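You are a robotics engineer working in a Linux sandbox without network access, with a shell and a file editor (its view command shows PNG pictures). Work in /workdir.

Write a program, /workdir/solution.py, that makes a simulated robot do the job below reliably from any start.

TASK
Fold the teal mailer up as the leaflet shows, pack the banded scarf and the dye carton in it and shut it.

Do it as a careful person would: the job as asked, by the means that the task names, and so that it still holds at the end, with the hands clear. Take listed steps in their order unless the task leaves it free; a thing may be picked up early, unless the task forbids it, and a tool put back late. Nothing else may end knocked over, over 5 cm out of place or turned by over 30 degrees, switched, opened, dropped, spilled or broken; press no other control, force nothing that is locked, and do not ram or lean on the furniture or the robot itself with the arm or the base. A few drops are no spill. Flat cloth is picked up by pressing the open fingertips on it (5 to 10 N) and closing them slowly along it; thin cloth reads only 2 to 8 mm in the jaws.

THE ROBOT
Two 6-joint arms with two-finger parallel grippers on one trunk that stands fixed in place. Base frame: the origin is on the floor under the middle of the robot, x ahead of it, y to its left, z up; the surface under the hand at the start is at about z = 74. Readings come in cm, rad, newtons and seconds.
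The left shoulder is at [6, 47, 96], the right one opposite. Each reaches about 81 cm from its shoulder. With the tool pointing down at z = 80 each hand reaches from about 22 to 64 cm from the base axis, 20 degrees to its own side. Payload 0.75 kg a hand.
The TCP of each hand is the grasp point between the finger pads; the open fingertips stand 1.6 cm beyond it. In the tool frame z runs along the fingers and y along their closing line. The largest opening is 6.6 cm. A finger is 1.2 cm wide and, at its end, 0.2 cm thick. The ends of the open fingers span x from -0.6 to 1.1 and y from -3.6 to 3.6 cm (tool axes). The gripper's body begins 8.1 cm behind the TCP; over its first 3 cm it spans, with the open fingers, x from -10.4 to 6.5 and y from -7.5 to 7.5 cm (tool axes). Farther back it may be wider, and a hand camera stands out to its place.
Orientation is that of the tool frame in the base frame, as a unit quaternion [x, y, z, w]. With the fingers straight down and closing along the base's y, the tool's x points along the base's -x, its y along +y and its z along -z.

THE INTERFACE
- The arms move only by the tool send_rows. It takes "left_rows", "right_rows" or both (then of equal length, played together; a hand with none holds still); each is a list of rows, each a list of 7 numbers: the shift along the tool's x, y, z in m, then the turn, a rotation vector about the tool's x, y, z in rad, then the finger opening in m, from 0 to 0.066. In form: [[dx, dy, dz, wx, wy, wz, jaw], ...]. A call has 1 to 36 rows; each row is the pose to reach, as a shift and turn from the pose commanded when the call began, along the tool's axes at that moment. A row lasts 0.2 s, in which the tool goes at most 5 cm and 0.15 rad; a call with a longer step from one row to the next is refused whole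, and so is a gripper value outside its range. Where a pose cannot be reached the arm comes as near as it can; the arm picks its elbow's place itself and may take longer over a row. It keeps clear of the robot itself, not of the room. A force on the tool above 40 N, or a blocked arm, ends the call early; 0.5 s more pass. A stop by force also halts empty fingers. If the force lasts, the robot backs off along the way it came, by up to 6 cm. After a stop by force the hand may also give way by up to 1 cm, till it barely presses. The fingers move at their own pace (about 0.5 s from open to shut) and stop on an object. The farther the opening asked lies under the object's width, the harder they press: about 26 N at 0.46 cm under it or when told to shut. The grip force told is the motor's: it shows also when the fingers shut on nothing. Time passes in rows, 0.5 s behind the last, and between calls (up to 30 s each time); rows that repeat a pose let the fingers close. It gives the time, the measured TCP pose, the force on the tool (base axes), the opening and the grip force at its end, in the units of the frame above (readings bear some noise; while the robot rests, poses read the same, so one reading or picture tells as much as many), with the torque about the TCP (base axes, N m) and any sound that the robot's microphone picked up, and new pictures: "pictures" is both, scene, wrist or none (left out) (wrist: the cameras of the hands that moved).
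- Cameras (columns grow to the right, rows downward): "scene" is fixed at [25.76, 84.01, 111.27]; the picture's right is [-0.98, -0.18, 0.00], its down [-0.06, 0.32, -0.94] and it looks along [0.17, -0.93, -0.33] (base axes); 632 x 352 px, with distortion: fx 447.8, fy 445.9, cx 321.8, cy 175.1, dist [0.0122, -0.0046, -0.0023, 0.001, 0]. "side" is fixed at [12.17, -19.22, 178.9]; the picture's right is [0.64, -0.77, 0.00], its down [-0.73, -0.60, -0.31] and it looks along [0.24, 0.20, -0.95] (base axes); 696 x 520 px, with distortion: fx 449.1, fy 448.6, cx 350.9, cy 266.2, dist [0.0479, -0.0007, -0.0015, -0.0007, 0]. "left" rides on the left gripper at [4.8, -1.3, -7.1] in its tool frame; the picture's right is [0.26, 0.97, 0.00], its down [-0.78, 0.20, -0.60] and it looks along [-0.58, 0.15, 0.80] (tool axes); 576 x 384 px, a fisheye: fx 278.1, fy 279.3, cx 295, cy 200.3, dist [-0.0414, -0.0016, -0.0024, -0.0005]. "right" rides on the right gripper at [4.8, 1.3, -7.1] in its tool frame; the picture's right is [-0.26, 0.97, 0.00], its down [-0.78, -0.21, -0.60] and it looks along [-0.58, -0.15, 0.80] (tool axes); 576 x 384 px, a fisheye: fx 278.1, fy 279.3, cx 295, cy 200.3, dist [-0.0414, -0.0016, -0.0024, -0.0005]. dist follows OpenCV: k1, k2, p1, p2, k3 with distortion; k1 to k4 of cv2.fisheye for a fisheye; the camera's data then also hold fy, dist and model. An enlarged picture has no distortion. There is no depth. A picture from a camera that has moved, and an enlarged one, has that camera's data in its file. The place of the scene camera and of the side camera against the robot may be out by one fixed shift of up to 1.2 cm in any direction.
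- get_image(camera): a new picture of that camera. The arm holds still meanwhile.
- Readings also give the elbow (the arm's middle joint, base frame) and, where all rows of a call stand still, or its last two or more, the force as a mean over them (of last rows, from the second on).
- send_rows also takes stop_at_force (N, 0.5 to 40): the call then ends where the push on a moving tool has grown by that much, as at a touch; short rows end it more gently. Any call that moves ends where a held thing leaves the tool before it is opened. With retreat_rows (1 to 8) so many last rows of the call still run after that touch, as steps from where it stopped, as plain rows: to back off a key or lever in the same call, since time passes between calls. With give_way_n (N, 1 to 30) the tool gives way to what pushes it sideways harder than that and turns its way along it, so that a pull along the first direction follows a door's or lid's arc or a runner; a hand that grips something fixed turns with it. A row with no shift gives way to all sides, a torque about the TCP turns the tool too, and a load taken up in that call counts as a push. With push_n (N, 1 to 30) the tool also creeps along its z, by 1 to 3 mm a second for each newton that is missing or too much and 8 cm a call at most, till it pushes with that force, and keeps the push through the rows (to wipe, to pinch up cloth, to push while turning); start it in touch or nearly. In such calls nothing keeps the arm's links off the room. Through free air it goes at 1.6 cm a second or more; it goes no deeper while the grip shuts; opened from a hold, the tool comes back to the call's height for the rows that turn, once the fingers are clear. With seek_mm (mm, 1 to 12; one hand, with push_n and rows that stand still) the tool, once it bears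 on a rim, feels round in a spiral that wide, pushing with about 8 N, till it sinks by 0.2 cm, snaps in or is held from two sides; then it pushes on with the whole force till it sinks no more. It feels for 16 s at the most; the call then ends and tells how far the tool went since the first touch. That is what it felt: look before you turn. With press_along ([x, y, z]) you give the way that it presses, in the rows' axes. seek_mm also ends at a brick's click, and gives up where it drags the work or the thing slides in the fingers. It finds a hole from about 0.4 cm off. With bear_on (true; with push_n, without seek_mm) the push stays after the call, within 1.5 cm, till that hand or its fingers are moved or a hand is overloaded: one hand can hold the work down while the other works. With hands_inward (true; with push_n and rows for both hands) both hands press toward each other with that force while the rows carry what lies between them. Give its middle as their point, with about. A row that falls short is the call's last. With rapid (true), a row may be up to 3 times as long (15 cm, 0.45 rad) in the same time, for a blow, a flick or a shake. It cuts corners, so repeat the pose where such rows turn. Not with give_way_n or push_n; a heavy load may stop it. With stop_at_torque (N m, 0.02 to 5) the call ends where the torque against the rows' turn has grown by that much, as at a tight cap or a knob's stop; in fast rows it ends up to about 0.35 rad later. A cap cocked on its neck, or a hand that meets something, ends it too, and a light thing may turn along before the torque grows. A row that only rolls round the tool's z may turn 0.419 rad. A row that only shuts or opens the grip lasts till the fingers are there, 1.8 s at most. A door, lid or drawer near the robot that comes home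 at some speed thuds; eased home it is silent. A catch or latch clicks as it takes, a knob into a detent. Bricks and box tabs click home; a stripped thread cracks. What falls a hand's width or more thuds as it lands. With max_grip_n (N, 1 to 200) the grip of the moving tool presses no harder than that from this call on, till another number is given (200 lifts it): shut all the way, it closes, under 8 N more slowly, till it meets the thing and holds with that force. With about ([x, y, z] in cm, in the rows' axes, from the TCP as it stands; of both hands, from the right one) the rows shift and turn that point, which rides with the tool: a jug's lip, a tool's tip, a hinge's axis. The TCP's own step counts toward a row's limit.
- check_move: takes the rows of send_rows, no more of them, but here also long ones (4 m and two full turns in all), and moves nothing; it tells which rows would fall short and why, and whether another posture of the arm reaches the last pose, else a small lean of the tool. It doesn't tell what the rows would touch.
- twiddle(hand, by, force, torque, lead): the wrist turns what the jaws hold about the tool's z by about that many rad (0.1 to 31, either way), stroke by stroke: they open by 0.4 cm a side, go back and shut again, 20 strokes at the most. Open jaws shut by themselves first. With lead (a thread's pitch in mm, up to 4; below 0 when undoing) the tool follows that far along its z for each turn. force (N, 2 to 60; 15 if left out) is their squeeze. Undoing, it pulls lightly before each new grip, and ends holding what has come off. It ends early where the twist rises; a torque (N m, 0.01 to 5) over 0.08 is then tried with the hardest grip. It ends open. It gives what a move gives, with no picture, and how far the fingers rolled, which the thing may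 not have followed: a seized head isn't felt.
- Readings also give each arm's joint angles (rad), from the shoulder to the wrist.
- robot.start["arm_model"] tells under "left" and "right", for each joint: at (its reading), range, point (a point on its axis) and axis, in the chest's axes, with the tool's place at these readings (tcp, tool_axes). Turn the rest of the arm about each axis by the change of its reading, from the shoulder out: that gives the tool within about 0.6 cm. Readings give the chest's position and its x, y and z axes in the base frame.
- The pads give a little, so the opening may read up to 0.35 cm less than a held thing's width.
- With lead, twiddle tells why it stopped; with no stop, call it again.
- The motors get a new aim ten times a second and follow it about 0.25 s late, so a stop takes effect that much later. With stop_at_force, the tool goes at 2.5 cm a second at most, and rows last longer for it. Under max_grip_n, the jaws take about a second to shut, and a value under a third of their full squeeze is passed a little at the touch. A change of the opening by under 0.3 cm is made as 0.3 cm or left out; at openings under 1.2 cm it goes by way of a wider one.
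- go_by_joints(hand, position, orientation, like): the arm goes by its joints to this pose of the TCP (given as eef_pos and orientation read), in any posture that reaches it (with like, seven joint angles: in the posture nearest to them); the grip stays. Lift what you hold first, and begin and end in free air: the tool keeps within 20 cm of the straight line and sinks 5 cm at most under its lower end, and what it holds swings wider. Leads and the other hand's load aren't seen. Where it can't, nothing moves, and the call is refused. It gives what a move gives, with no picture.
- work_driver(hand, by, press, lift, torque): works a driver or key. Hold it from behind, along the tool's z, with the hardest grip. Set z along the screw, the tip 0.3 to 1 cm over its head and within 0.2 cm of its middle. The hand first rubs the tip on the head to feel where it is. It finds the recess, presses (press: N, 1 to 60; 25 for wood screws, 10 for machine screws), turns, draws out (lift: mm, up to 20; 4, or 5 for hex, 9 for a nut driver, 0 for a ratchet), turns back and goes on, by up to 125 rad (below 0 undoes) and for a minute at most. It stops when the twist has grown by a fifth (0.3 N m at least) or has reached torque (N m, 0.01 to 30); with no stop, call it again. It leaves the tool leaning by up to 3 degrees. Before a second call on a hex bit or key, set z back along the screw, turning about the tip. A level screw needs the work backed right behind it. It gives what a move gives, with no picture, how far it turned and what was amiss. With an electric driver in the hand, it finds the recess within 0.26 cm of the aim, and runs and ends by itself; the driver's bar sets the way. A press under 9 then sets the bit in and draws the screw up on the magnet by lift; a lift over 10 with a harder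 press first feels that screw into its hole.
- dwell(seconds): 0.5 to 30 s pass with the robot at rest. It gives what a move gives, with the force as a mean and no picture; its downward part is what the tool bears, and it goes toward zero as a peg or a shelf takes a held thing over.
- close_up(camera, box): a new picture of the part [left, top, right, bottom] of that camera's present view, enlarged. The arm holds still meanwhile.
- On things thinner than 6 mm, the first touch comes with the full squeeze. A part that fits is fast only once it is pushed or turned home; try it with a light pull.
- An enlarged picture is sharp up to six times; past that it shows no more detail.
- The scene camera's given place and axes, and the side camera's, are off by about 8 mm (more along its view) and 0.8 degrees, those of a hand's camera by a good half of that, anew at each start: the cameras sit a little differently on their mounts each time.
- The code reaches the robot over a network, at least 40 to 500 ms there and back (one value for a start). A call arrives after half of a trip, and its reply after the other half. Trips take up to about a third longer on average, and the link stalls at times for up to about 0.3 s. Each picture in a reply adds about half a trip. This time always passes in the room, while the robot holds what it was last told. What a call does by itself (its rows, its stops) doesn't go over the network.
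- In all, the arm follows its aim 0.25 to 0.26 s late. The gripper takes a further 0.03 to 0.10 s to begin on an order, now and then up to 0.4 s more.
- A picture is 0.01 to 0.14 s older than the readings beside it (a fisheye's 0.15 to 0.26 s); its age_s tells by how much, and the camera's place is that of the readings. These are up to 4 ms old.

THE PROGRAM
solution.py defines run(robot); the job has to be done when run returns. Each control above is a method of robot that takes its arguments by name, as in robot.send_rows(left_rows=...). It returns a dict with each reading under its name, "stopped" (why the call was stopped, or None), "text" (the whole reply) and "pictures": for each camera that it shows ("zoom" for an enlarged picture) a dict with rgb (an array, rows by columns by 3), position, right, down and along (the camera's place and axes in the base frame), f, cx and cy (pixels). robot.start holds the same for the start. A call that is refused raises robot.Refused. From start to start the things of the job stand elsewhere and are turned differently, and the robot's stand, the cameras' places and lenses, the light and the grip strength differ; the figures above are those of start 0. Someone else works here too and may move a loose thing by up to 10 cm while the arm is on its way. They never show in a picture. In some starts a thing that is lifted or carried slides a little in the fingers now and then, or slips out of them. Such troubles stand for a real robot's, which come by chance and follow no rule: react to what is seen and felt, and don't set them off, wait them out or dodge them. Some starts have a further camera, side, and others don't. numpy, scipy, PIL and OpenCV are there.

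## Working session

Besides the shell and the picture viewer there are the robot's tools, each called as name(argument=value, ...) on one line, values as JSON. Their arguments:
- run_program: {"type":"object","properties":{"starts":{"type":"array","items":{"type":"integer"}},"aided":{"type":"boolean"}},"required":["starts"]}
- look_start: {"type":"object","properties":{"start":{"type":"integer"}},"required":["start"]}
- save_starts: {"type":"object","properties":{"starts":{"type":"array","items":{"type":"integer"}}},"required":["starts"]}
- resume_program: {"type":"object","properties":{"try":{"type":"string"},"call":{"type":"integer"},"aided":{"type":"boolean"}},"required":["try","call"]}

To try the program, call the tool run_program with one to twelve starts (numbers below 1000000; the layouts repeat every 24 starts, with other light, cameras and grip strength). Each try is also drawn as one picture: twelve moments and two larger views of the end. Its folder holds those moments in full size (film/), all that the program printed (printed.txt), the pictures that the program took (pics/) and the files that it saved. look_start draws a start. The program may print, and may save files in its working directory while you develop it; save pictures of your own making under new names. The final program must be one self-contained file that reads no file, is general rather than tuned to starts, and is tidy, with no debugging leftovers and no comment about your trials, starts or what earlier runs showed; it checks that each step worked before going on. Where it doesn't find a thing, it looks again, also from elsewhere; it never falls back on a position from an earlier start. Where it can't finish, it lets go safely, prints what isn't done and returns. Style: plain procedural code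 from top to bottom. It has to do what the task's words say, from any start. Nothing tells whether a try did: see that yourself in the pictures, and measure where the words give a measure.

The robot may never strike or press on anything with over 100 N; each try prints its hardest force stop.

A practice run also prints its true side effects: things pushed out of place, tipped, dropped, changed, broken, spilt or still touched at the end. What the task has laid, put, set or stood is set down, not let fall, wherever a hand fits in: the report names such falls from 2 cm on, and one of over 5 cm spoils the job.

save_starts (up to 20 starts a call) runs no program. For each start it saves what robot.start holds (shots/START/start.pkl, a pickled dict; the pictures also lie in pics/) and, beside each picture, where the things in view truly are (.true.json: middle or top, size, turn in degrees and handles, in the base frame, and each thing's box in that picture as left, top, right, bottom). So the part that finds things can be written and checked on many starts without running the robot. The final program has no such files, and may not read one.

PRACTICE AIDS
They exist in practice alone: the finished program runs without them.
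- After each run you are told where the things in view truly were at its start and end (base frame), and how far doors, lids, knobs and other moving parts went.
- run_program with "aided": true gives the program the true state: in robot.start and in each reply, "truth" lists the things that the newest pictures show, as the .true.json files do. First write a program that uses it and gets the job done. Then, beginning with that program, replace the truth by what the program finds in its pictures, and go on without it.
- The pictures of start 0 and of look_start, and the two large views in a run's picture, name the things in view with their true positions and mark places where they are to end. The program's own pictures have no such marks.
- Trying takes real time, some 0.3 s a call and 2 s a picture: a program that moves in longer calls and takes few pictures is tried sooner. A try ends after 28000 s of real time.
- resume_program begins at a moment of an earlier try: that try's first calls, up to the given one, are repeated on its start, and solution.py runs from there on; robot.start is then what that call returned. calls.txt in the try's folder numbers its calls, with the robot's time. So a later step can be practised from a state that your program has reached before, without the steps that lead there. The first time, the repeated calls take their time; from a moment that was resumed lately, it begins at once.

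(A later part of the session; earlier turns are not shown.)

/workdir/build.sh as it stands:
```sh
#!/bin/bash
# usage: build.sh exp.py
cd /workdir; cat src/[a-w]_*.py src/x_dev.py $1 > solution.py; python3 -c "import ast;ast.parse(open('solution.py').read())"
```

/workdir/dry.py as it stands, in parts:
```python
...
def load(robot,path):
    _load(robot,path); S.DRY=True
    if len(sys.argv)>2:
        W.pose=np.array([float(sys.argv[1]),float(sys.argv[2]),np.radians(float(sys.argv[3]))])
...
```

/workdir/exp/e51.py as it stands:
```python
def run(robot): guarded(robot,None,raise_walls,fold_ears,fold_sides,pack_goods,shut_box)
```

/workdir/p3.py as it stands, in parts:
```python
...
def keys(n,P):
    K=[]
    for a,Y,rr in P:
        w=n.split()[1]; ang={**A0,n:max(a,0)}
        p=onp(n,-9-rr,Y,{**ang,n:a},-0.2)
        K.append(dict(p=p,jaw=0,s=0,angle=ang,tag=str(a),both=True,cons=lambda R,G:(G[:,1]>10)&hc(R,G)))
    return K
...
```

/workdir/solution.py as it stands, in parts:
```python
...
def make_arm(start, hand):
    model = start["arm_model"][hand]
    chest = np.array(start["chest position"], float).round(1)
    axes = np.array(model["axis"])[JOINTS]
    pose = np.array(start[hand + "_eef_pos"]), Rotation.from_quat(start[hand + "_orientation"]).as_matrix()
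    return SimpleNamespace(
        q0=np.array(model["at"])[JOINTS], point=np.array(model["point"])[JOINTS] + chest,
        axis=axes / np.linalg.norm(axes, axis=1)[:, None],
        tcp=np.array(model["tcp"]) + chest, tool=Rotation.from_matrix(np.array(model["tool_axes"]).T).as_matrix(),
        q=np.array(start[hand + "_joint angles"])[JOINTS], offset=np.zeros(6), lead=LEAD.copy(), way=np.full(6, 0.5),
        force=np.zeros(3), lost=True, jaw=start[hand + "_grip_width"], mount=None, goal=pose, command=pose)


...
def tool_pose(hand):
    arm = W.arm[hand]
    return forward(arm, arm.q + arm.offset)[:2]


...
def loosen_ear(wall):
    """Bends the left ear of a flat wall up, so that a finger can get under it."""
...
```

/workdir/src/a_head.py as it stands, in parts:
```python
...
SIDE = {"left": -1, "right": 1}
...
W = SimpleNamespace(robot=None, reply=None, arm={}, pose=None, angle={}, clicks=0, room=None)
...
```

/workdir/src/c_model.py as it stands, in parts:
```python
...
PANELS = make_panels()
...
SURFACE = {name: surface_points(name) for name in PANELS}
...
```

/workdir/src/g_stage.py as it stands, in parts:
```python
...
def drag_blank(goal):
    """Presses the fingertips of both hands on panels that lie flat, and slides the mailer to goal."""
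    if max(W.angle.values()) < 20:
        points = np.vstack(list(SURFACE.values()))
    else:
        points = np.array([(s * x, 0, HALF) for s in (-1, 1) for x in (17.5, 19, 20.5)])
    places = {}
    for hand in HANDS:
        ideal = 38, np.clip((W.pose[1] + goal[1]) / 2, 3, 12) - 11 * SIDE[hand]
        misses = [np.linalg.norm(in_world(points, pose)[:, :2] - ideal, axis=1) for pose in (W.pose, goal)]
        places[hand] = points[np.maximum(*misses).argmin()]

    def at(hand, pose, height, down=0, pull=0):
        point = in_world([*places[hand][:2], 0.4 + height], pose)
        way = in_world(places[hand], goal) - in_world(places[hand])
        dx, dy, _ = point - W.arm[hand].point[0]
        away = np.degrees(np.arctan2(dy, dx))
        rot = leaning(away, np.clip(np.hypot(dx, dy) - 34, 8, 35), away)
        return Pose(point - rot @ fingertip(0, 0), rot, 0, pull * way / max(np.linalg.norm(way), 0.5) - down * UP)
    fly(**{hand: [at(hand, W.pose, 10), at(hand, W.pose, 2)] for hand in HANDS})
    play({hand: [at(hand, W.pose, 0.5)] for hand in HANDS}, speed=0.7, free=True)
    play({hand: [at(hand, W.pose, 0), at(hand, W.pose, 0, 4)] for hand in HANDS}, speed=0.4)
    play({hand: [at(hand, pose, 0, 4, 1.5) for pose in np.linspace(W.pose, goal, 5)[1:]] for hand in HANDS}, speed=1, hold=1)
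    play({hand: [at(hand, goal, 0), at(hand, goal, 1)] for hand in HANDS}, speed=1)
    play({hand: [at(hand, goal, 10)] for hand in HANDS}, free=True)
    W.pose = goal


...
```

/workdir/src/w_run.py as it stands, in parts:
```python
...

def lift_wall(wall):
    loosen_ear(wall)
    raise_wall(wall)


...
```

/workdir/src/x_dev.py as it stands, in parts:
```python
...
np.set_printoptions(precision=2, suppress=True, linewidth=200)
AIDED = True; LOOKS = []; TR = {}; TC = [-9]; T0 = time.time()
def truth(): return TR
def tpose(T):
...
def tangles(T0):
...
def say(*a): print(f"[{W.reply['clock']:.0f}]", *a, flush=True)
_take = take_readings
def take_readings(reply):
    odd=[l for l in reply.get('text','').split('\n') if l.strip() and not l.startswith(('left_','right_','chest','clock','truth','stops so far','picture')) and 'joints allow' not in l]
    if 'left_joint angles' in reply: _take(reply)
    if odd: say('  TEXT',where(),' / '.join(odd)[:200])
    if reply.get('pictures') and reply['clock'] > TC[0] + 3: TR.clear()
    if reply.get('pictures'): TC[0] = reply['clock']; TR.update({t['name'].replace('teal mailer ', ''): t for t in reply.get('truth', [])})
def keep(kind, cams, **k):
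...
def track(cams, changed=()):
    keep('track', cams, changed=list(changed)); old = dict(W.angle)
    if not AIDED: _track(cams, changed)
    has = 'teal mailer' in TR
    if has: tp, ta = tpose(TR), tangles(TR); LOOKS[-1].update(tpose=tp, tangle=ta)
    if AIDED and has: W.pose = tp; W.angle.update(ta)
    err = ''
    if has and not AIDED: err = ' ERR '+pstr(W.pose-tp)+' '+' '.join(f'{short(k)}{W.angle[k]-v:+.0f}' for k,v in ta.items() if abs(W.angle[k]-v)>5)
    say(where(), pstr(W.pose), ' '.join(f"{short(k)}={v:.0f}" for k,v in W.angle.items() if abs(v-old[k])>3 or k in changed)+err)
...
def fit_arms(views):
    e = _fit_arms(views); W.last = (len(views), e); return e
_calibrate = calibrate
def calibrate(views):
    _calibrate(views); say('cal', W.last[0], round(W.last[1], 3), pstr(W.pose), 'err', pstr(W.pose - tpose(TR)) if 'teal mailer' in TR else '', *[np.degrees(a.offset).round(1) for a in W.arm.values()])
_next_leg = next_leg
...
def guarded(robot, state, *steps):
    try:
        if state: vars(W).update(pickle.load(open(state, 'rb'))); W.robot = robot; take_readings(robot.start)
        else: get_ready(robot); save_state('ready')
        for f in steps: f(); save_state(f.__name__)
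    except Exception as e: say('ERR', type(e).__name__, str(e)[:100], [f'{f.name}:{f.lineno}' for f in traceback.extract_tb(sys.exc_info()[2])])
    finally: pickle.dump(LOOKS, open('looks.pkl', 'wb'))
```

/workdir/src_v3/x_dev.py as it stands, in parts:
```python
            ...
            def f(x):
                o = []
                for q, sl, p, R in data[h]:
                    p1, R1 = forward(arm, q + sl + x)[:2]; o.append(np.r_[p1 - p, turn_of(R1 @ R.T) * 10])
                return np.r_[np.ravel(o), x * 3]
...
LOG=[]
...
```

```bash
cd /workdir; grep -n -B3 -A3 "drag(" exp/*.py | cut -c1-260 | head -50; grep -l "drag" runs/*/printed.txt | head; python3 - <<'E'
import pickle,numpy as np
for l in pickle.load(open('runs/069_start4/looks.pkl','rb'))[:1]: print(l.keys())
E
```

```text
exp/e16.py-24-def front1():
exp/e16.py-25-    h='left'
exp/e16.py-26-    hold('right',(7.5,0.5),(180,30,-90))
exp/e16.py:27:    drag('right',W.pose+[38-W.pose[0],0,0]); see('dragged','right')
exp/e16.py-28-    L=(90,9,0)
exp/e16.py-29-    c=catch_edge(h,'front',-6,6.2,L,-1); say(f"bite gf {W.reply[h+'_finger_force']}",h,-1)
exp/e16.py-30-    P=[(10,6.2,4),(20,6.2,4),(35,6.2,3),(50,6.15,2),(65,5.9,0),(80,5.5,0),(100,5.3,0)]
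--
exp/e17.py-19-  try:
exp/e17.py-20-    load_state(robot,'/workdir/runs/025_start7/back1.state'); take_readings(robot.start); W.angle={}
exp/e17.py-21-    hold('right',(7.5,0.5),(180,30,-90))
exp/e17.py:22:    drag('right',np.array([39.5,10,-np.pi/2])); see('dragged','right'); save_state('d')
exp/e17.py-23-    for a in [((90,9,0),4,4,0,0.5,(3,6,9,12)),((90,9,0),8,4,0,0.5,(3,6,9,12)),((90,9,0),4,4,0.3,0.5,(3,6,9,12)),((90,18,0),4,4,0,0.5,(3,6,9,12)),((90,18,0),8,4,0,0.5,(3,6,9,12)),((90,9,0),8,2,0,0.5,(12,))]:
exp/e17.py-24-        trial(*a)
exp/e17.py-25-  finally: pickle.dump((robot.start,LOG),open('log.pkl','wb'))
--
exp/e19.py-17-def run(robot):
exp/e19.py-18-  try:
exp/e19.py-19-    load_state(robot,'/workdir/runs/026_start7/d.state'); take_readings(robot.start); W.angle={}
exp/e19.py:20:    drag('right',W.pose+[3.0,-3,0]); let_go('right'); look('m',cams=['right','side'])
exp/e19.py-21-    hold('right',(-2,3),(180,40,-170),0,12); look('m',cams=['right','side'])
exp/e19.py-22-    for a in [(9,4,8,.3),(9,10,8,.3),(18,4,8,.3),(18,10,8,.3),(30,4,8,.3),(30,10,8,.3),(18,4,8,1.2),(18,4,12,.3),(18,4,4,.3)]:
exp/e19.py-23-        trial(*a); trial(*a)
--
exp/e20.py-20-    h='right'
exp/e20.py-21-    let_go('right'); fly(right=[spot((19,-6,12),(148,16,180),6.0)])
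exp/e20.py-22-    hold('left',(0,3.5),(15,15,165),0,5)
exp/e20.py:23:    drag('left',W.pose+[40-W.pose[0],0,0]); let_go('left',3); see('dragged','left')
exp/e20.py-24-    hold('left',(1.5,2.5),(5,18,175),0,9,above=3)
exp/e20.py-25-    L=(155,15,192)
exp/e20.py-26-    lift_edge(h,'front',7,6.2,L,1)
runs/025_start7/printed.txt
runs/026_start7/printed.txt
runs/029_start7/printed.txt
runs/030_start7/printed.txt
runs/031_start7/printed.txt
runs/033_start7/printed.txt
runs/034_start7/printed.txt
dict_keys(['kind', 'where', 'clock', 'cams', 'truth', 'pose', 'angle', 'hands', 'changed', 'tpose', 'tangle'])
```

View /workdir/runs/069_start4/film.png

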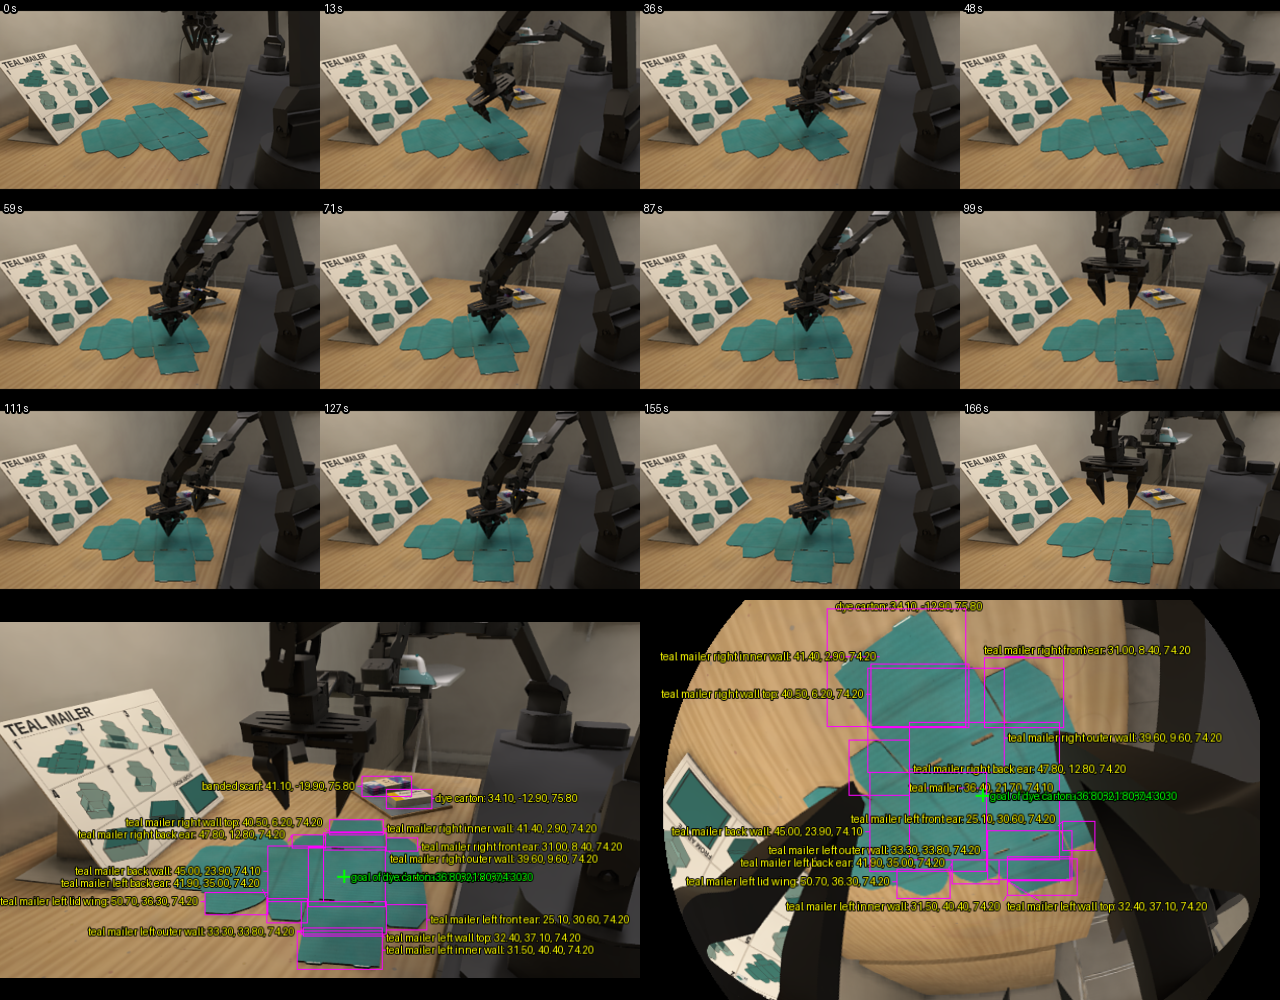

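```bash
cd /workdir; python3 - <<'E'
s=open('src/g_stage.py').read()
s=s.replace('points = np.vstack(list(SURFACE.values()))','points = np.vstack([SURFACE[name] for name in PANELS if name.endswith(("inner", "ear", "wing", "tuck"))])')
s=s.replace("ideal = 38, np.clip((W.pose[1] + goal[1]) / 2, 3, 12) - 11 * SIDE[hand]","ideal = 37, (W.pose[1] + goal[1]) / 2 - 21 * SIDE[hand]")
s=s.replace("np.hypot(dx, dy) - 34, 8, 35)","np.hypot(dx, dy) - 36, 0, 35)").replace("0, 4, 1.5)","0, 6, 2.5)").replace("at(hand, W.pose, 0, 4)","at(hand, W.pose, 0, 6)")
open('src/g_stage.py','w').write(s)
E
python3 t3.py | cut -d'|' -f1 | grep '\[' ; ./build.sh exp/e51.py
```

```text
(no output)
```

run_program(starts=[4], aided=true)

```text
start 4: the program ran to its end; ended at 460 s after 208 calls; force stops 0; side effects: none; picture: runs/070_start4/film.png
truly, at the start (base frame, cm): teal mailer middle [43.4, 15.0, 74.1], turned -44.0 degrees; banded scarf middle [41.1, -19.9, 75.8], turned -131.0 degrees; teal mailer inside top [43.7, 15.3, 74.3], turned -44.0 degrees; dye carton middle [34.1, -12.9, 75.8], turned -140.0 degrees; goods board middle [37.6, -16.4, 74.4], turned -135.0 degrees; teal mailer left front ear middle [29.2, 16.8, 74.1], turned to -0.0 degrees (shut 90.0, open 0.0); teal mailer right front ear middle [45.6, 0.8, 74.1], turned to -0.0 degrees (shut 90.0, open 0.0); teal mailer front wall middle [37.3, 8.7, 74.1], turned to 0.0 degrees (shut 90.0, open 0.0); teal mailer left outer wall middle [34.5, 23.7, 74.1], turned to -0.0 degrees (shut 90.0, open 0.0); teal mailer left wall top middle [32.0, 26.2, 74.1], turned to 0.0 degrees (shut 90.0, open 0.0); teal mailer left inner wall middle [29.6, 28.6, 74.1], turned to 0.0 degrees (shut 90.0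, open 0.0); teal mailer left back ear middle [41.3, 29.2, 74.1], turned to 0.0 degrees (shut 90.0, open 0.0); teal mailer back wall middle [49.6, 21.3, 74.1], turned to -0.0 degrees (shut 90.0, open 0.0); teal mailer right outer wall middle [52.4, 6.2, 74.1], turned to -0.0 degrees (shut 90.0, open 0.0); teal mailer right wall top middle [54.9, 3.8, 74.1], turned to 0.0 degrees (shut 90.0, open 0.0); teal mailer right inner wall middle [57.3, 1.4, 74.1], turned to 0.0 degrees (shut 90.0, open 0.0)
truly, at the end (base frame, cm): teal mailer middle [37.3, 21.3, 74.2], turned -88.0 degrees; banded scarf middle [41.1, -19.9, 75.8], turned -131.0 degrees; teal mailer inside top [37.7, 21.3, 74.3], turned -88.0 degrees; dye carton middle [34.1, -12.9, 75.8], turned -140.0 degrees; teal mailer right inner wall middle [37.9, 1.9, 74.8], turned to -0.1 degrees (shut 90.0, open 0.0); teal mailer right wall top middle [37.8, 5.3, 74.6], turned to -0.4 degrees (shut 90.0, open 0.0); teal mailer left wall top middle [36.8, 37.3, 74.2], turned to -0.1 degrees (shut 90.0, open 0.0); teal mailer left inner wall middle [36.7, 40.7, 74.2], turned to 0.0 degrees (shut 90.0, open 0.0); teal mailer left outer wall middle [36.9, 33.8, 74.2], turned to 0.0 degrees (shut 90.0, open 0.0); teal mailer right outer wall middle [37.7, 8.8, 74.4], turned to 3.9 degrees (shut 90.0, open 0.0); teal mailer left back ear middle [45.2, 33.0, 75.8], turned to 13.8 degrees (shut 90.0, open 0.0); teal mailer left front ear middle [28.4, 32.4, 75.0], turned to 17.1 degrees (shut 90.0, open 0.0); teal mailer right back ear middle [46.1, 10.1, 75.4], turned to 3.3 degrees (shut 90.0, open 0.0); teal mailer right front ear middle [29.0, 9.5, 74.4], turned to 3.2 degrees (shut 90.0, open 0.0); teal mailer left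 lid wing middle [53.7, 32.3, 78.4], turned to -0.5 degrees (shut 90.0, open 0.0); teal mailer right lid wing middle [54.3, 11.3, 78.5], turned to 0.1 degrees (shut 90.0, open 0.0)
truly, parts that move: teal mailer left front ear turns from 90 (shut) to 0 (open) degrees: -0 at the start, -0 to 37.4 on the way, 17.1 at the end; teal mailer right front ear turns from 90 (shut) to 0 (open) degrees: -0 at the start, -0 to 15.3 on the way, 3.2 at the end; teal mailer front wall turns from 90 (shut) to 0 (open) degrees: 0 at the start, -0.1 to 8.3 on the way, 2.9 at the end; teal mailer left outer wall turns from 90 (shut) to 0 (open) degrees: -0 at the start, -0 to 0.9 on the way, 0 at the end; teal mailer left wall top turns from 90 (shut) to 0 (open) degrees: 0 at the start, -0.1 to 0 on the way, -0.1 at the end; teal mailer left inner wall turns from 90 (shut) to 0 (open) degrees: 0 at the start, 0 to 0.1 on the way, 0 at the end; teal mailer left back ear turns from 90 (shut) to 0 (open) degrees: 0 at the start, -0.2 to 33.2 on the way, 13.8 at the end; teal mailer back wall turns from 90 (shut) to 0 (open) degrees: -0 at the start, -0.1 to 92 on the way, 21.6 at the end
[23] cal 8 0.073 (43.3,15.0,-44) err (-0.1,-0.0,-0) [ 0.1  0.6 -0.7 -0.7  1.6  3.2] [-0.2  0.9 -1.4 -0.4  2.1  3.7]
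[32] slide (43.3,15.0,-44) > (39.9,18.5,-67) goal (36.5,22.0,-90)
[49] get_ready/stage (42.6,17.4,-57) 
[49] slide (42.6,17.4,-57) > (36.5,22.0,-90) goal (36.5,22.0,-90)
[69] get_ready/stage (38.4,20.3,-80) 
[69] slide (38.4,20.3,-80) > (36.5,22.0,-90) goal (36.5,22.0,-90)
[87] get_ready/stage (37.5,22.0,-87) 
[121] cal 14 0.176 (37.1,22.1,-87) err (-0.4,0.1,0) [ 0.1  0.3 -0.3 -0.7  1.5  3.3] [ 0.1  0.6 -1.  -0.6  1.7  3.9]
[121] STATE ready real 189
[133] raise_walls/lift_wall/loosen_ear (37.5,22.1,-87) 
[166] raise_walls/lift_wall/raise_wall (37.7,22.2,-88) 
[194] raise_walls (37.5,22.2,-87) back=43 lbe=14
[202] raise_walls/lift_wall/loosen_ear (37.6,22.4,-87) 
[233] raise_walls/lift_wall/raise_wall (37.7,22.7,-87) 
[259] raise_walls (37.9,22.4,-89) front=3 back=19 lfe=16 ro=5 rbe=4
[259] slide (37.9,22.4,-89) > (36.5,22.0,-90) goal (36.5,22.0,-90)
[276] raise_walls/stage (36.8,22.0,-90) 
[284] raise_walls/lift_wall/loosen_ear (36.9,22.2,-90) 
[325] BLOCKED the finger slips off the left front ear ['lift_wall:1220', 'loosen_ear:724', 'lift_edge:715']
[337] raise_walls (37.0,21.7,-89) front=3 lfe=17
[346] raise_walls/lift_wall/loosen_ear (37.2,22.2,-90) 
[386] BLOCKED the finger slips off the left front ear ['lift_wall:1220', 'loosen_ear:724', 'lift_edge:715']
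[399] raise_walls (37.2,21.6,-89) front=3 lfe=17
[407] raise_walls/lift_wall/loosen_ear (37.3,21.8,-89) 
[448] BLOCKED the finger slips off the left front ear ['lift_wall:1220', 'loosen_ear:724', 'lift_edge:715']
[460] raise_walls (37.3,21.3,-88) front=3 lfe=17
[460] ERR Stuck the front panel does not stay folded ['guarded:1348', 'raise_walls:1238', 'fold:1210']
```

```bash
cd /workdir; sed -n '100,125p' runs/070_start4/calls.txt | tr '\n' ';'; ls runs/070_start4/film; python3 feas.py 37.6 22.4 -87 "le f" "rw f" "le b" "rw b"
```

```text
100 233.0 s send_rows;101 237.4 s send_rows;102 238.7 s send_rows;103 241.2 s send_rows;104 245.9 s send_rows;105 249.3 s send_rows;106 251.6 s send_rows;107 253.2 s send_rows;108 254.7 s send_rows;109 257.5 s send_rows;110 258.6 s send_rows;111 263.2 s send_rows;112 264.6 s send_rows;113 266.7 s send_rows;114 268.6 s send_rows;115 269.9 s send_rows;116 271.4 s send_rows;117 275.2 s send_rows;118 276.1 s send_rows;119 278.9 s send_rows;120 280.1 s send_rows;121 282.7 s send_rows;122 283.6 s send_rows;123 284.5 s send_rows;124 288.5 s send_rows;125 289.8 s send_rows;00_0s.png
01_28s.png
02_55s.png
03_74s.png
04_99s.png
05_128s.png
06_166s.png
07_208s.png
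08_263s.png
09_313s.png
10_390s.png
11_460s.png
le b | loosen_ear:722 hold:666 go:652 motor_rows:194 :: STUCK 99.0
rw b | raise_wall:740 hold:666 :: r tilt 6.1
rw b | raise_wall:740 hold:667 :: r tilt 6.9
rw b | raise_wall:748 :: l rail/table 0.4
le f | loosen_ear:722 hold:666 :: r tilt 5.0
le f | loosen_ear:722 hold:667 :: r tilt 5.5
rw f | raise_wall:740 hold:666 :: r tilt 10.6
rw f | raise_wall:740 hold:667 :: r tilt 11.3
time 103
```

View /workdir/runs/070_start4/film.png

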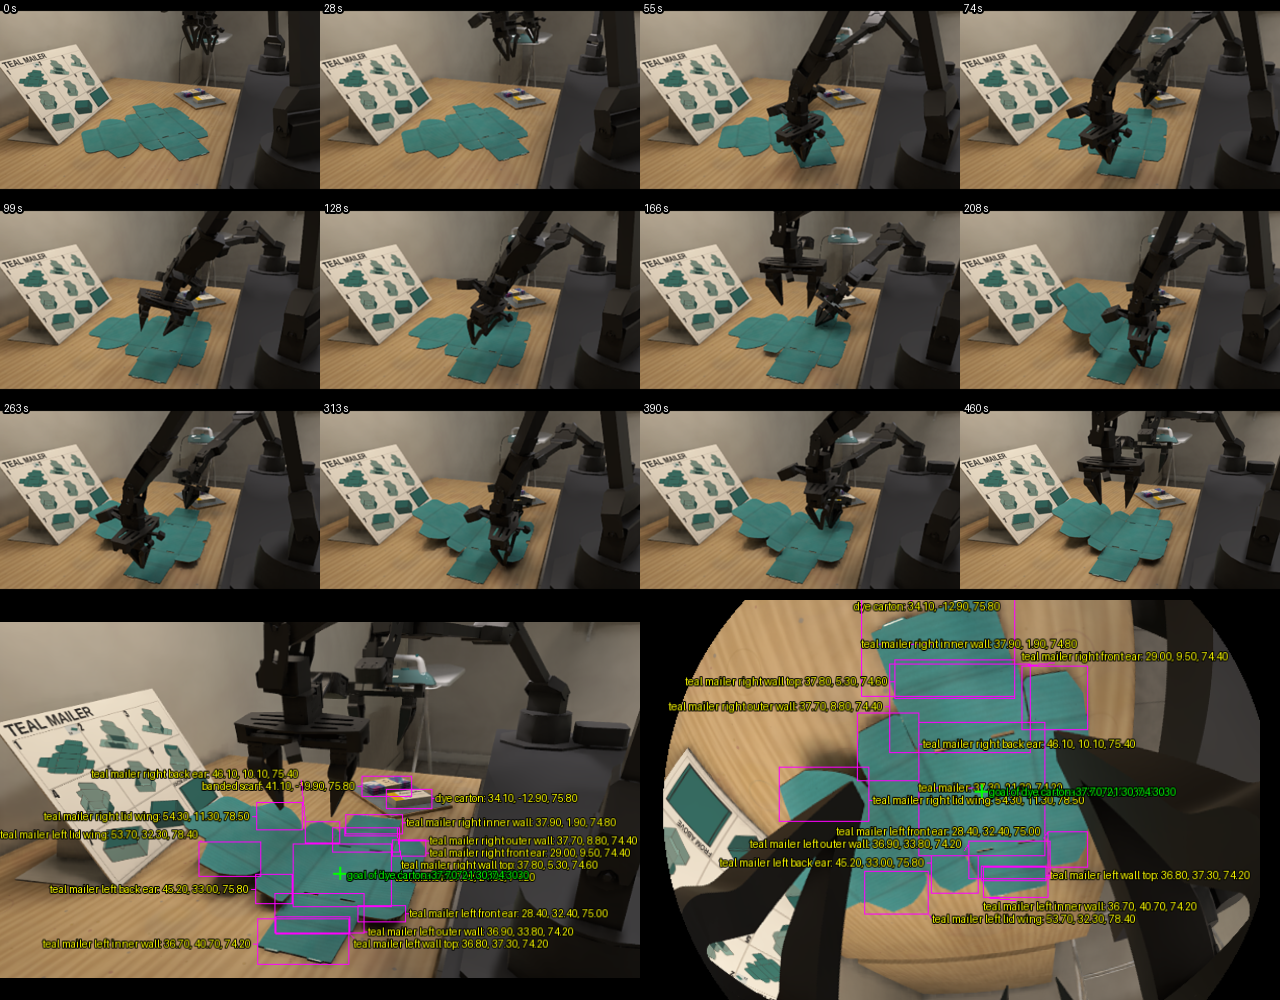

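```bash
cd /workdir; python3 - <<'E'
import pickle,numpy as np
st=pickle.load(open('shots/4/start.pkl','rb')); print(np.degrees(st['arm_model']['right']['range']).round(1).tolist())
s=open('src/x_dev.py').read()
s=s.replace("    if 'left_joint angles' in reply: _take(reply)\n","""    if 'left_joint angles' in reply:
        _take(reply); LOG.append(dict(where=' '.join(f'{f.name}:{f.lineno}' for f in traceback.extract_stack()[:-1] if f.filename.endswith('solution.py') and f.name not in ('run','guarded','fold','play','go')), pose=W.pose,
            reply={k:v for k,v in reply.items() if k not in ('pictures','text','truth')}, arms={h:dict(goal=a.goal,force=a.force,jaw=a.jaw,now=tool_pose(h),q=a.q,offset=a.offset,lead=a.lead,command=a.command) for h,a in W.arm.items()}))
""").replace("LOOKS = [];","LOOKS = []; LOG = []; BIAS = np.zeros(3);").replace("    finally: pickle.dump(LOOKS, open('looks.pkl', 'wb'))","    finally: pickle.dump(LOOKS, open('looks.pkl', 'wb')); pickle.dump(LOG, open('log.pkl', 'wb'))")
s=s.replace("W.last = (len(views), e); return e","W.last = (len(views), e); W.views = list(views); return e")
s=s.replace("    _calibrate(views); say(","    _calibrate(views); W.bias = W.pose - tpose(TR) if 'teal mailer' in TR else np.zeros(3); say(").replace("tp, ta = tpose(TR), tangles(TR)","tp, ta = tpose(TR) + W.bias, tangles(TR)")
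open('src/x_dev.py','w').write(s)
s=open('src/w_run.py').read()
s=s.replace('''def lift_wall(wall):
    loosen_ear(wall)
''','''def lift_wall(wall):
    if W.angle[f"left {wall} ear"] < 9:
        loosen_ear(wall)
''')
open('src/w_run.py','w').write(s)
E
cat > lg.py <<'E'
"""python3 lg.py run first last : per-call tip miss (mailer frame), force"""
import pickle,sys,glob,numpy as np
np.set_printoptions(precision=1,suppress=True,linewidth=200)
L=pickle.load(open(glob.glob('runs/'+sys.argv[1]+'*/log.pkl')[0],'rb')); a,b=map(float,sys.argv[2:4]); hands=sys.argv[4:] or ['left','right']
for e in L:
    r=e['reply']
    if not a<=r['clock']<=b: continue
    c,s=np.cos(e['pose'][2]),np.sin(e['pose'][2]); R=np.array([[c,-s,0],[s,c,0],[0,0,1]]); o=f"{r['clock']:.0f} {' '.join(e['where'].split()[-2:]):34s}"
    for h in hands:
        A=e['arms'][h]; t=np.array([0.38,0,1.6]); g=A['goal'][0]+A['goal'][1]@t; n=A['now'][0]+A['now'][1]@t
        o+=f" {h[0]} at {(n-[*e['pose'][:2],74])@R} miss {(n-g)@R} F {(np.array(r[h+'_force'])@R).round().astype(int)}"+(f" g {r[h+'_grip_width']}/{r[h+'_finger_force']} q {np.degrees(A['q']).round().astype(int)}" if len(hands)==1 else '')
    print(o)
E
cat > exp/e52.py <<'E'
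def run(robot): guarded(robot,None,raise_walls)
E
./build.sh exp/e52.py
```

```text
[[-175.0, 175.0], [-104.0, 70.0], [0.0, 0.0], [2.0, 178.0], [-175.0, 175.0], [-105.0, 126.0], [-175.0, 175.0]]
```

run_program(starts=[11,15,3], aided=true)

```text
start 11: the program ran to its end; ended at 357 s after 147 calls; force stops 0; side effects: none; picture: runs/071_start11/film.png
truly, at the start (base frame, cm): teal mailer middle [32.3, 24.7, 74.1], turned -85.0 degrees; banded scarf middle [49.0, -19.1, 75.8], turned -169.0 degrees; teal mailer inside top [32.7, 24.8, 74.3], turned -85.0 degrees; dye carton middle [47.7, -9.2, 75.8], turned -178.0 degrees; teal mailer left lid wing middle [48.8, 36.8, 74.1], turned to 0.0 degrees (shut 90.0, open 0.0); teal mailer left back ear middle [39.9, 37.0, 74.1], turned to 0.0 degrees (shut 90.0, open 0.0); teal mailer right inner wall middle [34.1, 5.4, 74.1], turned to 0.0 degrees (shut 90.0, open 0.0); teal mailer right wall top middle [33.8, 8.8, 74.1], turned to 0.0 degrees (shut 90.0, open 0.0); teal mailer left outer wall middle [31.2, 37.2, 74.1], turned to -0.0 degrees (shut 90.0, open 0.0); teal mailer left wall top middle [30.9, 40.7, 74.1], turned to 0.0 degrees (shut 90.0, open 0.0); teal mailer lid middle [49.7, 26.3, 74.1], turned to -0.0 degrees (shut 90.0, open 0.0); teal mailer back wall middle [41.1, 25.5, 74.1], turned to -0.0 degrees (shut 90.0, open 0.0); teal mailer left inner wall middle [30.5, 44.1, 74.1], turned to 0.0 degrees (shut 90.0, open 0.0); teal mailer right outer wall middle [33.5, 12.3, 74.1], turned to -0.0 degrees (shut 90.0, open 0.0); teal mailer tuck flap middle [57.9, 27.1, 74.1], turned to -0.0 degrees (shut 90.0, open 0.0); goods board middle [48.3, -14.1, 74.4], turned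 -173.0 degrees
truly, at the end (base frame, cm): teal mailer middle [35.0, 22.7, 74.2], turned -86.0 degrees; banded scarf middle [49.0, -19.1, 75.8], turned -169.0 degrees; teal mailer inside top [35.4, 22.7, 74.3], turned -86.0 degrees; dye carton middle [47.7, -9.2, 75.8], turned -178.0 degrees; teal mailer left lid wing middle [42.4, 33.7, 85.7], turned to 0.8 degrees (shut 90.0, open 0.0); teal mailer right lid wing middle [43.8, 12.7, 85.7], turned to 0.1 degrees (shut 90.0, open 0.0); teal mailer left back ear middle [40.4, 34.5, 77.1], turned to 2.7 degrees (shut 90.0, open 0.0); teal mailer tuck flap middle [44.9, 23.3, 93.7], turned to -0.0 degrees (shut 90.0, open 0.0); teal mailer left front ear middle [28.2, 33.7, 77.2], turned to -3.3 degrees (shut 90.0, open 0.0); teal mailer right front ear middle [29.5, 10.8, 77.1], turned to -8.7 degrees (shut 90.0, open 0.0); teal mailer lid middle [43.1, 23.2, 85.7], turned to -0.1 degrees (shut 90.0, open 0.0); teal mailer left wall top middle [33.9, 38.6, 74.2], turned to 1.1 degrees (shut 90.0, open 0.0); teal mailer left inner wall middle [33.7, 42.0, 74.2], turned to 0.1 degrees (shut 90.0, open 0.0); teal mailer right back ear middle [42.0, 11.6, 77.1], turned to -0.9 degrees (shut 90.0, open 0.0); teal mailer left outer wall middle [34.1, 35.1, 74.2], turned to 0.0 degrees (shut 90.0, open 0.0); teal mailer right inner wall middle [36.2, 3.3, 74.1], turned to 0.4 degrees (shut 90.0, open 0.0)
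truly, parts that move: teal mailer left lid wing turns from 90 (shut) to 0 (open) degrees: 0 at the start, 0 to 1.2 on the way, 0.8 at the end; teal mailer left back ear turns from 90 (shut) to 0 (open) degrees: 0 at the start, -4.3 to 34.1 on the way, 2.7 at the end; teal mailer right inner wall turns from 90 (shut) to 0 (open) degrees: 0 at the start, 0 to 0.8 on the way, 0.4 at the end; teal mailer right wall top turns from 90 (shut) to 0 (open) degrees: 0 at the start, -0.7 to 1.2 on the way, -0.4 at the end; teal mailer left outer wall turns from 90 (shut) to 0 (open) degrees: -0 at the start, -1 to 0.2 on the way, 0 at the end; teal mailer left wall top turns from 90 (shut) to 0 (open) degrees: 0 at the start, -0.2 to 1.2 on the way, 1.1 at the end; teal mailer lid turns from 90 (shut) to 0 (open) degrees: -0 at the start, -0.7 to 0.7 on the way, -0.1 at the end; teal mailer back wall turns from 90 (shut) to 0 (open) degrees: -0 at the start, -0 to 137.9 on the way, 137.9 at the end
[25] cal 8 0.066 (32.7,24.4,-84) err (0.4,-0.3,0) [-1.6  0.1 -0.3  4.5 -0.  -1.1] [ 1.6  1.6 -1.6 -6.5 -0.3  1.5]
[34] slide (32.7,24.4,-84) > (36.5,22.0,-90) goal (36.5,22.0,-90)
[50] get_ready/stage (36.3,22.6,-89) 
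[83] cal 14 0.076 (36.2,22.5,-89) err (0.3,-0.4,0) [-1.4  0.1 -0.2  4.5  0.  -0.9] [ 1.6  1.2 -1.1 -6.5 -0.5  1.4]
[83] STATE ready real 131
[95] raise_walls/lift_wall/loosen_ear (36.4,22.8,-89) 
[128] raise_walls/lift_wall/raise_wall (36.4,22.8,-89) 
[155] raise_walls (36.1,22.6,-88) back=44 lbe=15
[163] raise_walls/lift_wall/loosen_ear (36.2,22.8,-88) 
[192] raise_walls/lift_wall/raise_wall (36.2,22.9,-88) 
[217] raise_walls (36.9,22.4,-88) front=14 back=25 lfe=16
[225] raise_walls/lift_wall/raise_wall (37.0,22.6,-88) 
[251] raise_walls (37.1,22.4,-89) front=44 lfe=17
[262] raise_walls/crease_front_wall (37.2,22.4,-89) 
[291] raise_walls (38.0,22.4,-91) front=87 lfe=-3 rfe=-9
[291] slide (38.0,22.4,-91) > (36.5,22.0,-90) goal (36.5,22.0,-90)
[308] raise_walls/stage (37.0,22.1,-90) 
[320] raise_walls/crease_back_wall (37.0,22.2,-90) 
[356] raise_walls (35.3,22.3,-86) back=77 lbe=3
[356] STATE raise_walls real 634

start 15: the program ran to its end; ended at 59 s after 28 calls; force stops 1, the hardest at 40 N; side effects: order box left inner is still touched; picture: runs/071_start15/film.png
truly, at the start (base frame, cm): teal mailer middle [38.7, 0.9, 74.1], turned -42.0 degrees; banded scarf middle [48.2, -27.9, 75.8], turned -53.0 degrees; teal mailer inside top [38.9, 1.2, 74.3], turned -42.0 degrees; dye carton middle [39.8, -33.4, 75.8], turned -62.0 degrees; teal mailer left outer wall middle [29.4, 9.2, 74.1], turned to -0.0 degrees (shut 90.0, open 0.0); teal mailer left back ear middle [35.9, 15.0, 74.1], turned to 0.0 degrees (shut 90.0, open 0.0); teal mailer back wall middle [44.6, 7.4, 74.1], turned to -0.0 degrees (shut 90.0, open 0.0); teal mailer left wall top middle [26.8, 11.6, 74.1], turned to 0.0 degrees (shut 90.0, open 0.0); teal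 mailer left front ear middle [24.3, 2.1, 74.1], turned to -0.0 degrees (shut 90.0, open 0.0); goods board middle [44.0, -30.7, 74.4], turned -57.0 degrees; teal mailer front wall middle [32.8, -5.7, 74.1], turned to 0.0 degrees (shut 90.0, open 0.0); teal mailer left inner wall middle [24.2, 13.8, 74.1], turned to 0.0 degrees (shut 90.0, open 0.0); teal mailer left lid wing middle [42.5, 20.9, 74.1], turned to 0.0 degrees (shut 90.0, open 0.0); teal mailer lid middle [50.3, 13.8, 74.1], turned to -0.0 degrees (shut 90.0, open 0.0); teal mailer right outer wall middle [48.0, -7.5, 74.1], turned to -0.0 degrees (shut 90.0, open 0.0); teal mailer right back ear middle [53.0, -0.4, 74.1], turned to 0.0 degrees (shut 90.0, open 0.0)
truly, at the end (base frame, cm): teal mailer middle [38.3, 3.1, 74.2], turned -66.0 degrees; banded scarf middle [44.2, -29.1, 75.8], turned -40.0 degrees; teal mailer inside top [38.7, 3.3, 74.3], turned -66.0 degrees; dye carton middle [37.3, -36.2, 75.8], turned -49.0 degrees; teal mailer left inner wall middle [30.6, 20.9, 74.1], turned to 0.1 degrees (shut 90.0, open 0.0); teal mailer right wall top middle [44.7, -11.5, 74.2], turned to -0.2 degrees (shut 90.0, open 0.0); teal mailer right inner wall middle [46.1, -14.7, 74.2], turned to 0.2 degrees (shut 90.0, open 0.0); teal mailer left wall top middle [31.9, 17.8, 74.2], turned to -0.1 degrees (shut 90.0, open 0.0); teal mailer right outer wall middle [43.3, -8.3, 74.2], turned to 0.0 degrees (shut 90.0, open 0.0); teal mailer right front ear middle [35.0, -10.9, 74.2], turned to 0.1 degrees (shut 90.0, open 0.0); teal mailer left outer wall middle [33.3, 14.6, 74.2], turned to 0.0 degrees (shut 90.0, open 0.0); teal mailer left back ear middle [41.7, 17.1, 74.2], turned to 0.1 degrees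 (shut 90.0, open 0.0); teal mailer right back ear middle [50.9, -3.9, 74.2], turned to 0.2 degrees (shut 90.0, open 0.0); teal mailer left front ear middle [25.8, 10.2, 74.2], turned to 0.1 degrees (shut 90.0, open 0.0); teal mailer left lid wing middle [50.1, 19.8, 74.2], turned to 0.1 degrees (shut 90.0, open 0.0); goods board middle [40.6, -32.8, 74.4], turned -44.0 degrees
truly, parts that move: teal mailer left outer wall turns from 90 (shut) to 0 (open) degrees: -0 at the start, -0.1 to -0 on the way, 0 at the end; teal mailer left back ear turns from 90 (shut) to 0 (open) degrees: 0 at the start, -0.2 to 0.1 on the way, 0.1 at the end; teal mailer back wall turns from 90 (shut) to 0 (open) degrees: -0 at the start, -0.2 to -0 on the way, -0.1 at the end; teal mailer left wall top turns from 90 (shut) to 0 (open) degrees: 0 at the start, -0.2 to 0 on the way, -0.1 at the end; teal mailer left front ear turns from 90 (shut) to 0 (open) degrees: -0 at the start, -0 to 0.1 on the way, 0.1 at the end; teal mailer front wall turns from 90 (shut) to 0 (open) degrees: 0 at the start, 0 to 0.1 on the way, 0.1 at the end; teal mailer left inner wall turns from 90 (shut) to 0 (open) degrees: 0 at the start, 0 to 0.1 on the way, 0.1 at the end; teal mailer left lid wing turns from 90 (shut) to 0 (open) degrees: 0 at the start, 0 to 0.1 on the way, 0.1 at the end
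[23] cal 8 0.043 (38.8,1.0,-42) err (0.1,0.1,0) [-2.5 -0.2 -0.2  4.6  1.7 -1.2] [-1.5 -0.2 -0.1  4.4 -0.2 -0.8]
[33] slide (38.8,1.0,-42) > (37.7,3.5,-66) goal (36.5,6.0,-90)
[49] get_ready/stage (38.7,2.6,-60) 
[49] slide (38.7,2.6,-60) > (36.5,6.0,-90) goal (36.5,6.0,-90)
[59]   TEXT get_ready/stage/drag_blank stopped in row 5 (left hand): the force on the tool passed its limit at 40 N (the readings are from after the stop); the commanded pose is now the measured one
[59] ERR Blocked stopped in row 5 (left hand): the force on the tool passed its limit at 40 N (the readings are from  ['guarded:1350', 'get_ready:1233', 'stage:1138', 'drag_blank:1116', 'play:236']

start 3: the program ran to its end; ended at 359 s after 146 calls; force stops 0; side effects: none; picture: runs/071_start3/film.png
truly, at the start (base frame, cm): teal mailer middle [36.9, 15.1, 74.1], turned -122.0 degrees; banded scarf middle [54.2, -26.7, 75.8], turned 180.0 degrees; teal mailer inside top [37.2, 14.9, 74.3], turned -122.0 degrees; dye carton middle [54.9, -16.7, 75.8], turned 171.0 degrees; teal mailer front wall middle [29.5, 19.7, 74.1], turned to 0.0 degrees (shut 90.0, open 0.0); teal mailer back wall middle [44.4, 10.4, 74.1], turned to -0.0 degrees (shut 90.0, open 0.0); teal mailer left outer wall middle [43.5, 25.7, 74.1], turned to -0.0 degrees (shut 90.0, open 0.0); teal mailer left front ear middle [35.6, 29.4, 74.1], turned to -0.0 degrees (shut 90.0, open 0.0); teal mailer left back ear middle [50.3, 20.2, 74.1], turned to 0.0 degrees (shut 90.0, open 0.0); teal mailer left wall top middle [45.4, 28.6, 74.1], turned to 0.0 degrees (shut 90.0, open 0.0); teal mailer right outer wall middle [30.3, 4.5, 74.1], turned to -0.0 degrees (shut 90.0, open 0.0); teal mailer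 right front ear middle [23.5, 9.9, 74.1], turned to -0.0 degrees (shut 90.0, open 0.0); teal mailer right back ear middle [38.2, 0.7, 74.1], turned to 0.0 degrees (shut 90.0, open 0.0); teal mailer left inner wall middle [47.2, 31.5, 74.1], turned to 0.0 degrees (shut 90.0, open 0.0); teal mailer lid middle [51.7, 5.8, 74.1], turned to -0.0 degrees (shut 90.0, open 0.0); teal mailer right wall top middle [28.4, 1.5, 74.1], turned to 0.0 degrees (shut 90.0, open 0.0)
truly, at the end (base frame, cm): teal mailer middle [34.6, 12.5, 74.2], turned -86.0 degrees; banded scarf middle [54.2, -26.7, 75.8], turned 180.0 degrees; teal mailer inside top [35.0, 12.5, 74.3], turned -86.0 degrees; dye carton middle [54.9, -16.7, 75.8], turned 171.0 degrees; teal mailer left lid wing middle [42.3, 23.6, 85.6], turned to 1.3 degrees (shut 90.0, open 0.0); teal mailer right lid wing middle [43.9, 2.6, 85.6], turned to 0.1 degrees (shut 90.0, open 0.0); teal mailer left back ear middle [40.1, 24.4, 77.1], turned to 1.8 degrees (shut 90.0, open 0.0); teal mailer right front ear middle [29.3, 0.6, 77.1], turned to -7.8 degrees (shut 90.0, open 0.0); teal mailer tuck flap middle [45.2, 13.2, 93.6], turned to -0.0 degrees (shut 90.0, open 0.0); teal mailer right back ear middle [41.9, 1.5, 77.1], turned to -0.3 degrees (shut 90.0, open 0.0); teal mailer left front ear middle [27.8, 23.5, 77.1], turned to -4.5 degrees (shut 90.0, open 0.0); teal mailer right inner wall middle [36.0, -6.9, 74.2], turned to 0.5 degrees (shut 90.0, open 0.0); teal mailer left inner wall middle [33.2, 31.8, 74.2], turned to 0.1 degrees (shut 90.0, open 0.0); teal mailer left wall top middle [33.5, 28.4, 74.2], turned to 0.6 degrees (shut 90.0, open 0.0); teal mailer right wall top middle [35.8, -3.5, 74.2], turned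 to -0.5 degrees (shut 90.0, open 0.0); teal mailer lid middle [43.2, 13.1, 85.6], turned to 0.0 degrees (shut 90.0, open 0.0)
truly, parts that move: teal mailer front wall turns from 90 (shut) to 0 (open) degrees: 0 at the start, 0 to 145.7 on the way, 86.2 at the end; teal mailer back wall turns from 90 (shut) to 0 (open) degrees: -0 at the start, -0 to 134.4 on the way, 134.4 at the end; teal mailer left outer wall turns from 90 (shut) to 0 (open) degrees: -0 at the start, -0 to 0.2 on the way, 0.1 at the end; teal mailer left front ear turns from 90 (shut) to 0 (open) degrees: -0 at the start, -21.2 to 27.5 on the way, -4.5 at the end; teal mailer left back ear turns from 90 (shut) to 0 (open) degrees: 0 at the start, -4.8 to 33.6 on the way, 1.8 at the end; teal mailer left wall top turns from 90 (shut) to 0 (open) degrees: 0 at the start, -0.2 to 1 on the way, 0.6 at the end; teal mailer right outer wall turns from 90 (shut) to 0 (open) degrees: -0 at the start, -0.4 to 5 on the way, 0 at the end; teal mailer right front ear turns from 90 (shut) to 0 (open) degrees: -0 at the start, -21.1 to 1.4 on the way, -7.8 at the end
[23] cal 8 0.032 (37.4,15.0,-122) err (0.5,-0.1,-0) [-0.7  0.  -0.1  1.7 -1.1  0.3] [ 0.5  0.4 -0.7 -1.8 -0.6  2.9]
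[32] slide (37.4,15.0,-122) > (36.5,12.0,-90) goal (36.5,12.0,-90)
[49] get_ready/stage (37.9,13.3,-100) 
[49] slide (37.9,13.3,-100) > (36.5,12.0,-90) goal (36.5,12.0,-90)
[66] get_ready/stage (37.5,12.7,-94) 
[66] slide (37.5,12.7,-94) > (36.5,12.0,-90) goal (36.5,12.0,-90)
[82] get_ready/stage (36.9,12.0,-92) 
[115] cal 14 0.034 (37.0,12.1,-92) err (0.6,-0.0,0) [-0.9  0.1 -0.3  1.7 -1.   0. ] [ 0.5  0.4 -0.9 -1.7 -0.6  3.1]
[115] STATE ready real 189
[127] raise_walls/lift_wall/loosen_ear (37.0,12.1,-92) 
[160] raise_walls/lift_wall/raise_wall (37.1,12.3,-91) 
[188] raise_walls (36.5,12.5,-87) back=39 lbe=15
[196] raise_walls/lift_wall/loosen_ear (36.5,12.6,-88) 
[226] raise_walls/lift_wall/raise_wall (36.6,12.6,-87) 
[252] raise_walls (37.3,12.4,-90) front=31 back=30 lfe=11
[264] raise_walls/crease_front_wall (37.3,12.5,-90) 
[294] raise_walls (38.1,12.4,-92) front=87 lfe=-4 rfe=-8
[294] slide (38.1,12.4,-92) > (36.5,12.0,-90) goal (36.5,12.0,-90)
[310] raise_walls/stage (37.1,12.2,-91) 
[321] raise_walls/crease_back_wall (37.2,12.3,-91) 
[359] raise_walls (35.2,12.5,-86) back=76 lbe=2
[359] STATE raise_walls real 622
```

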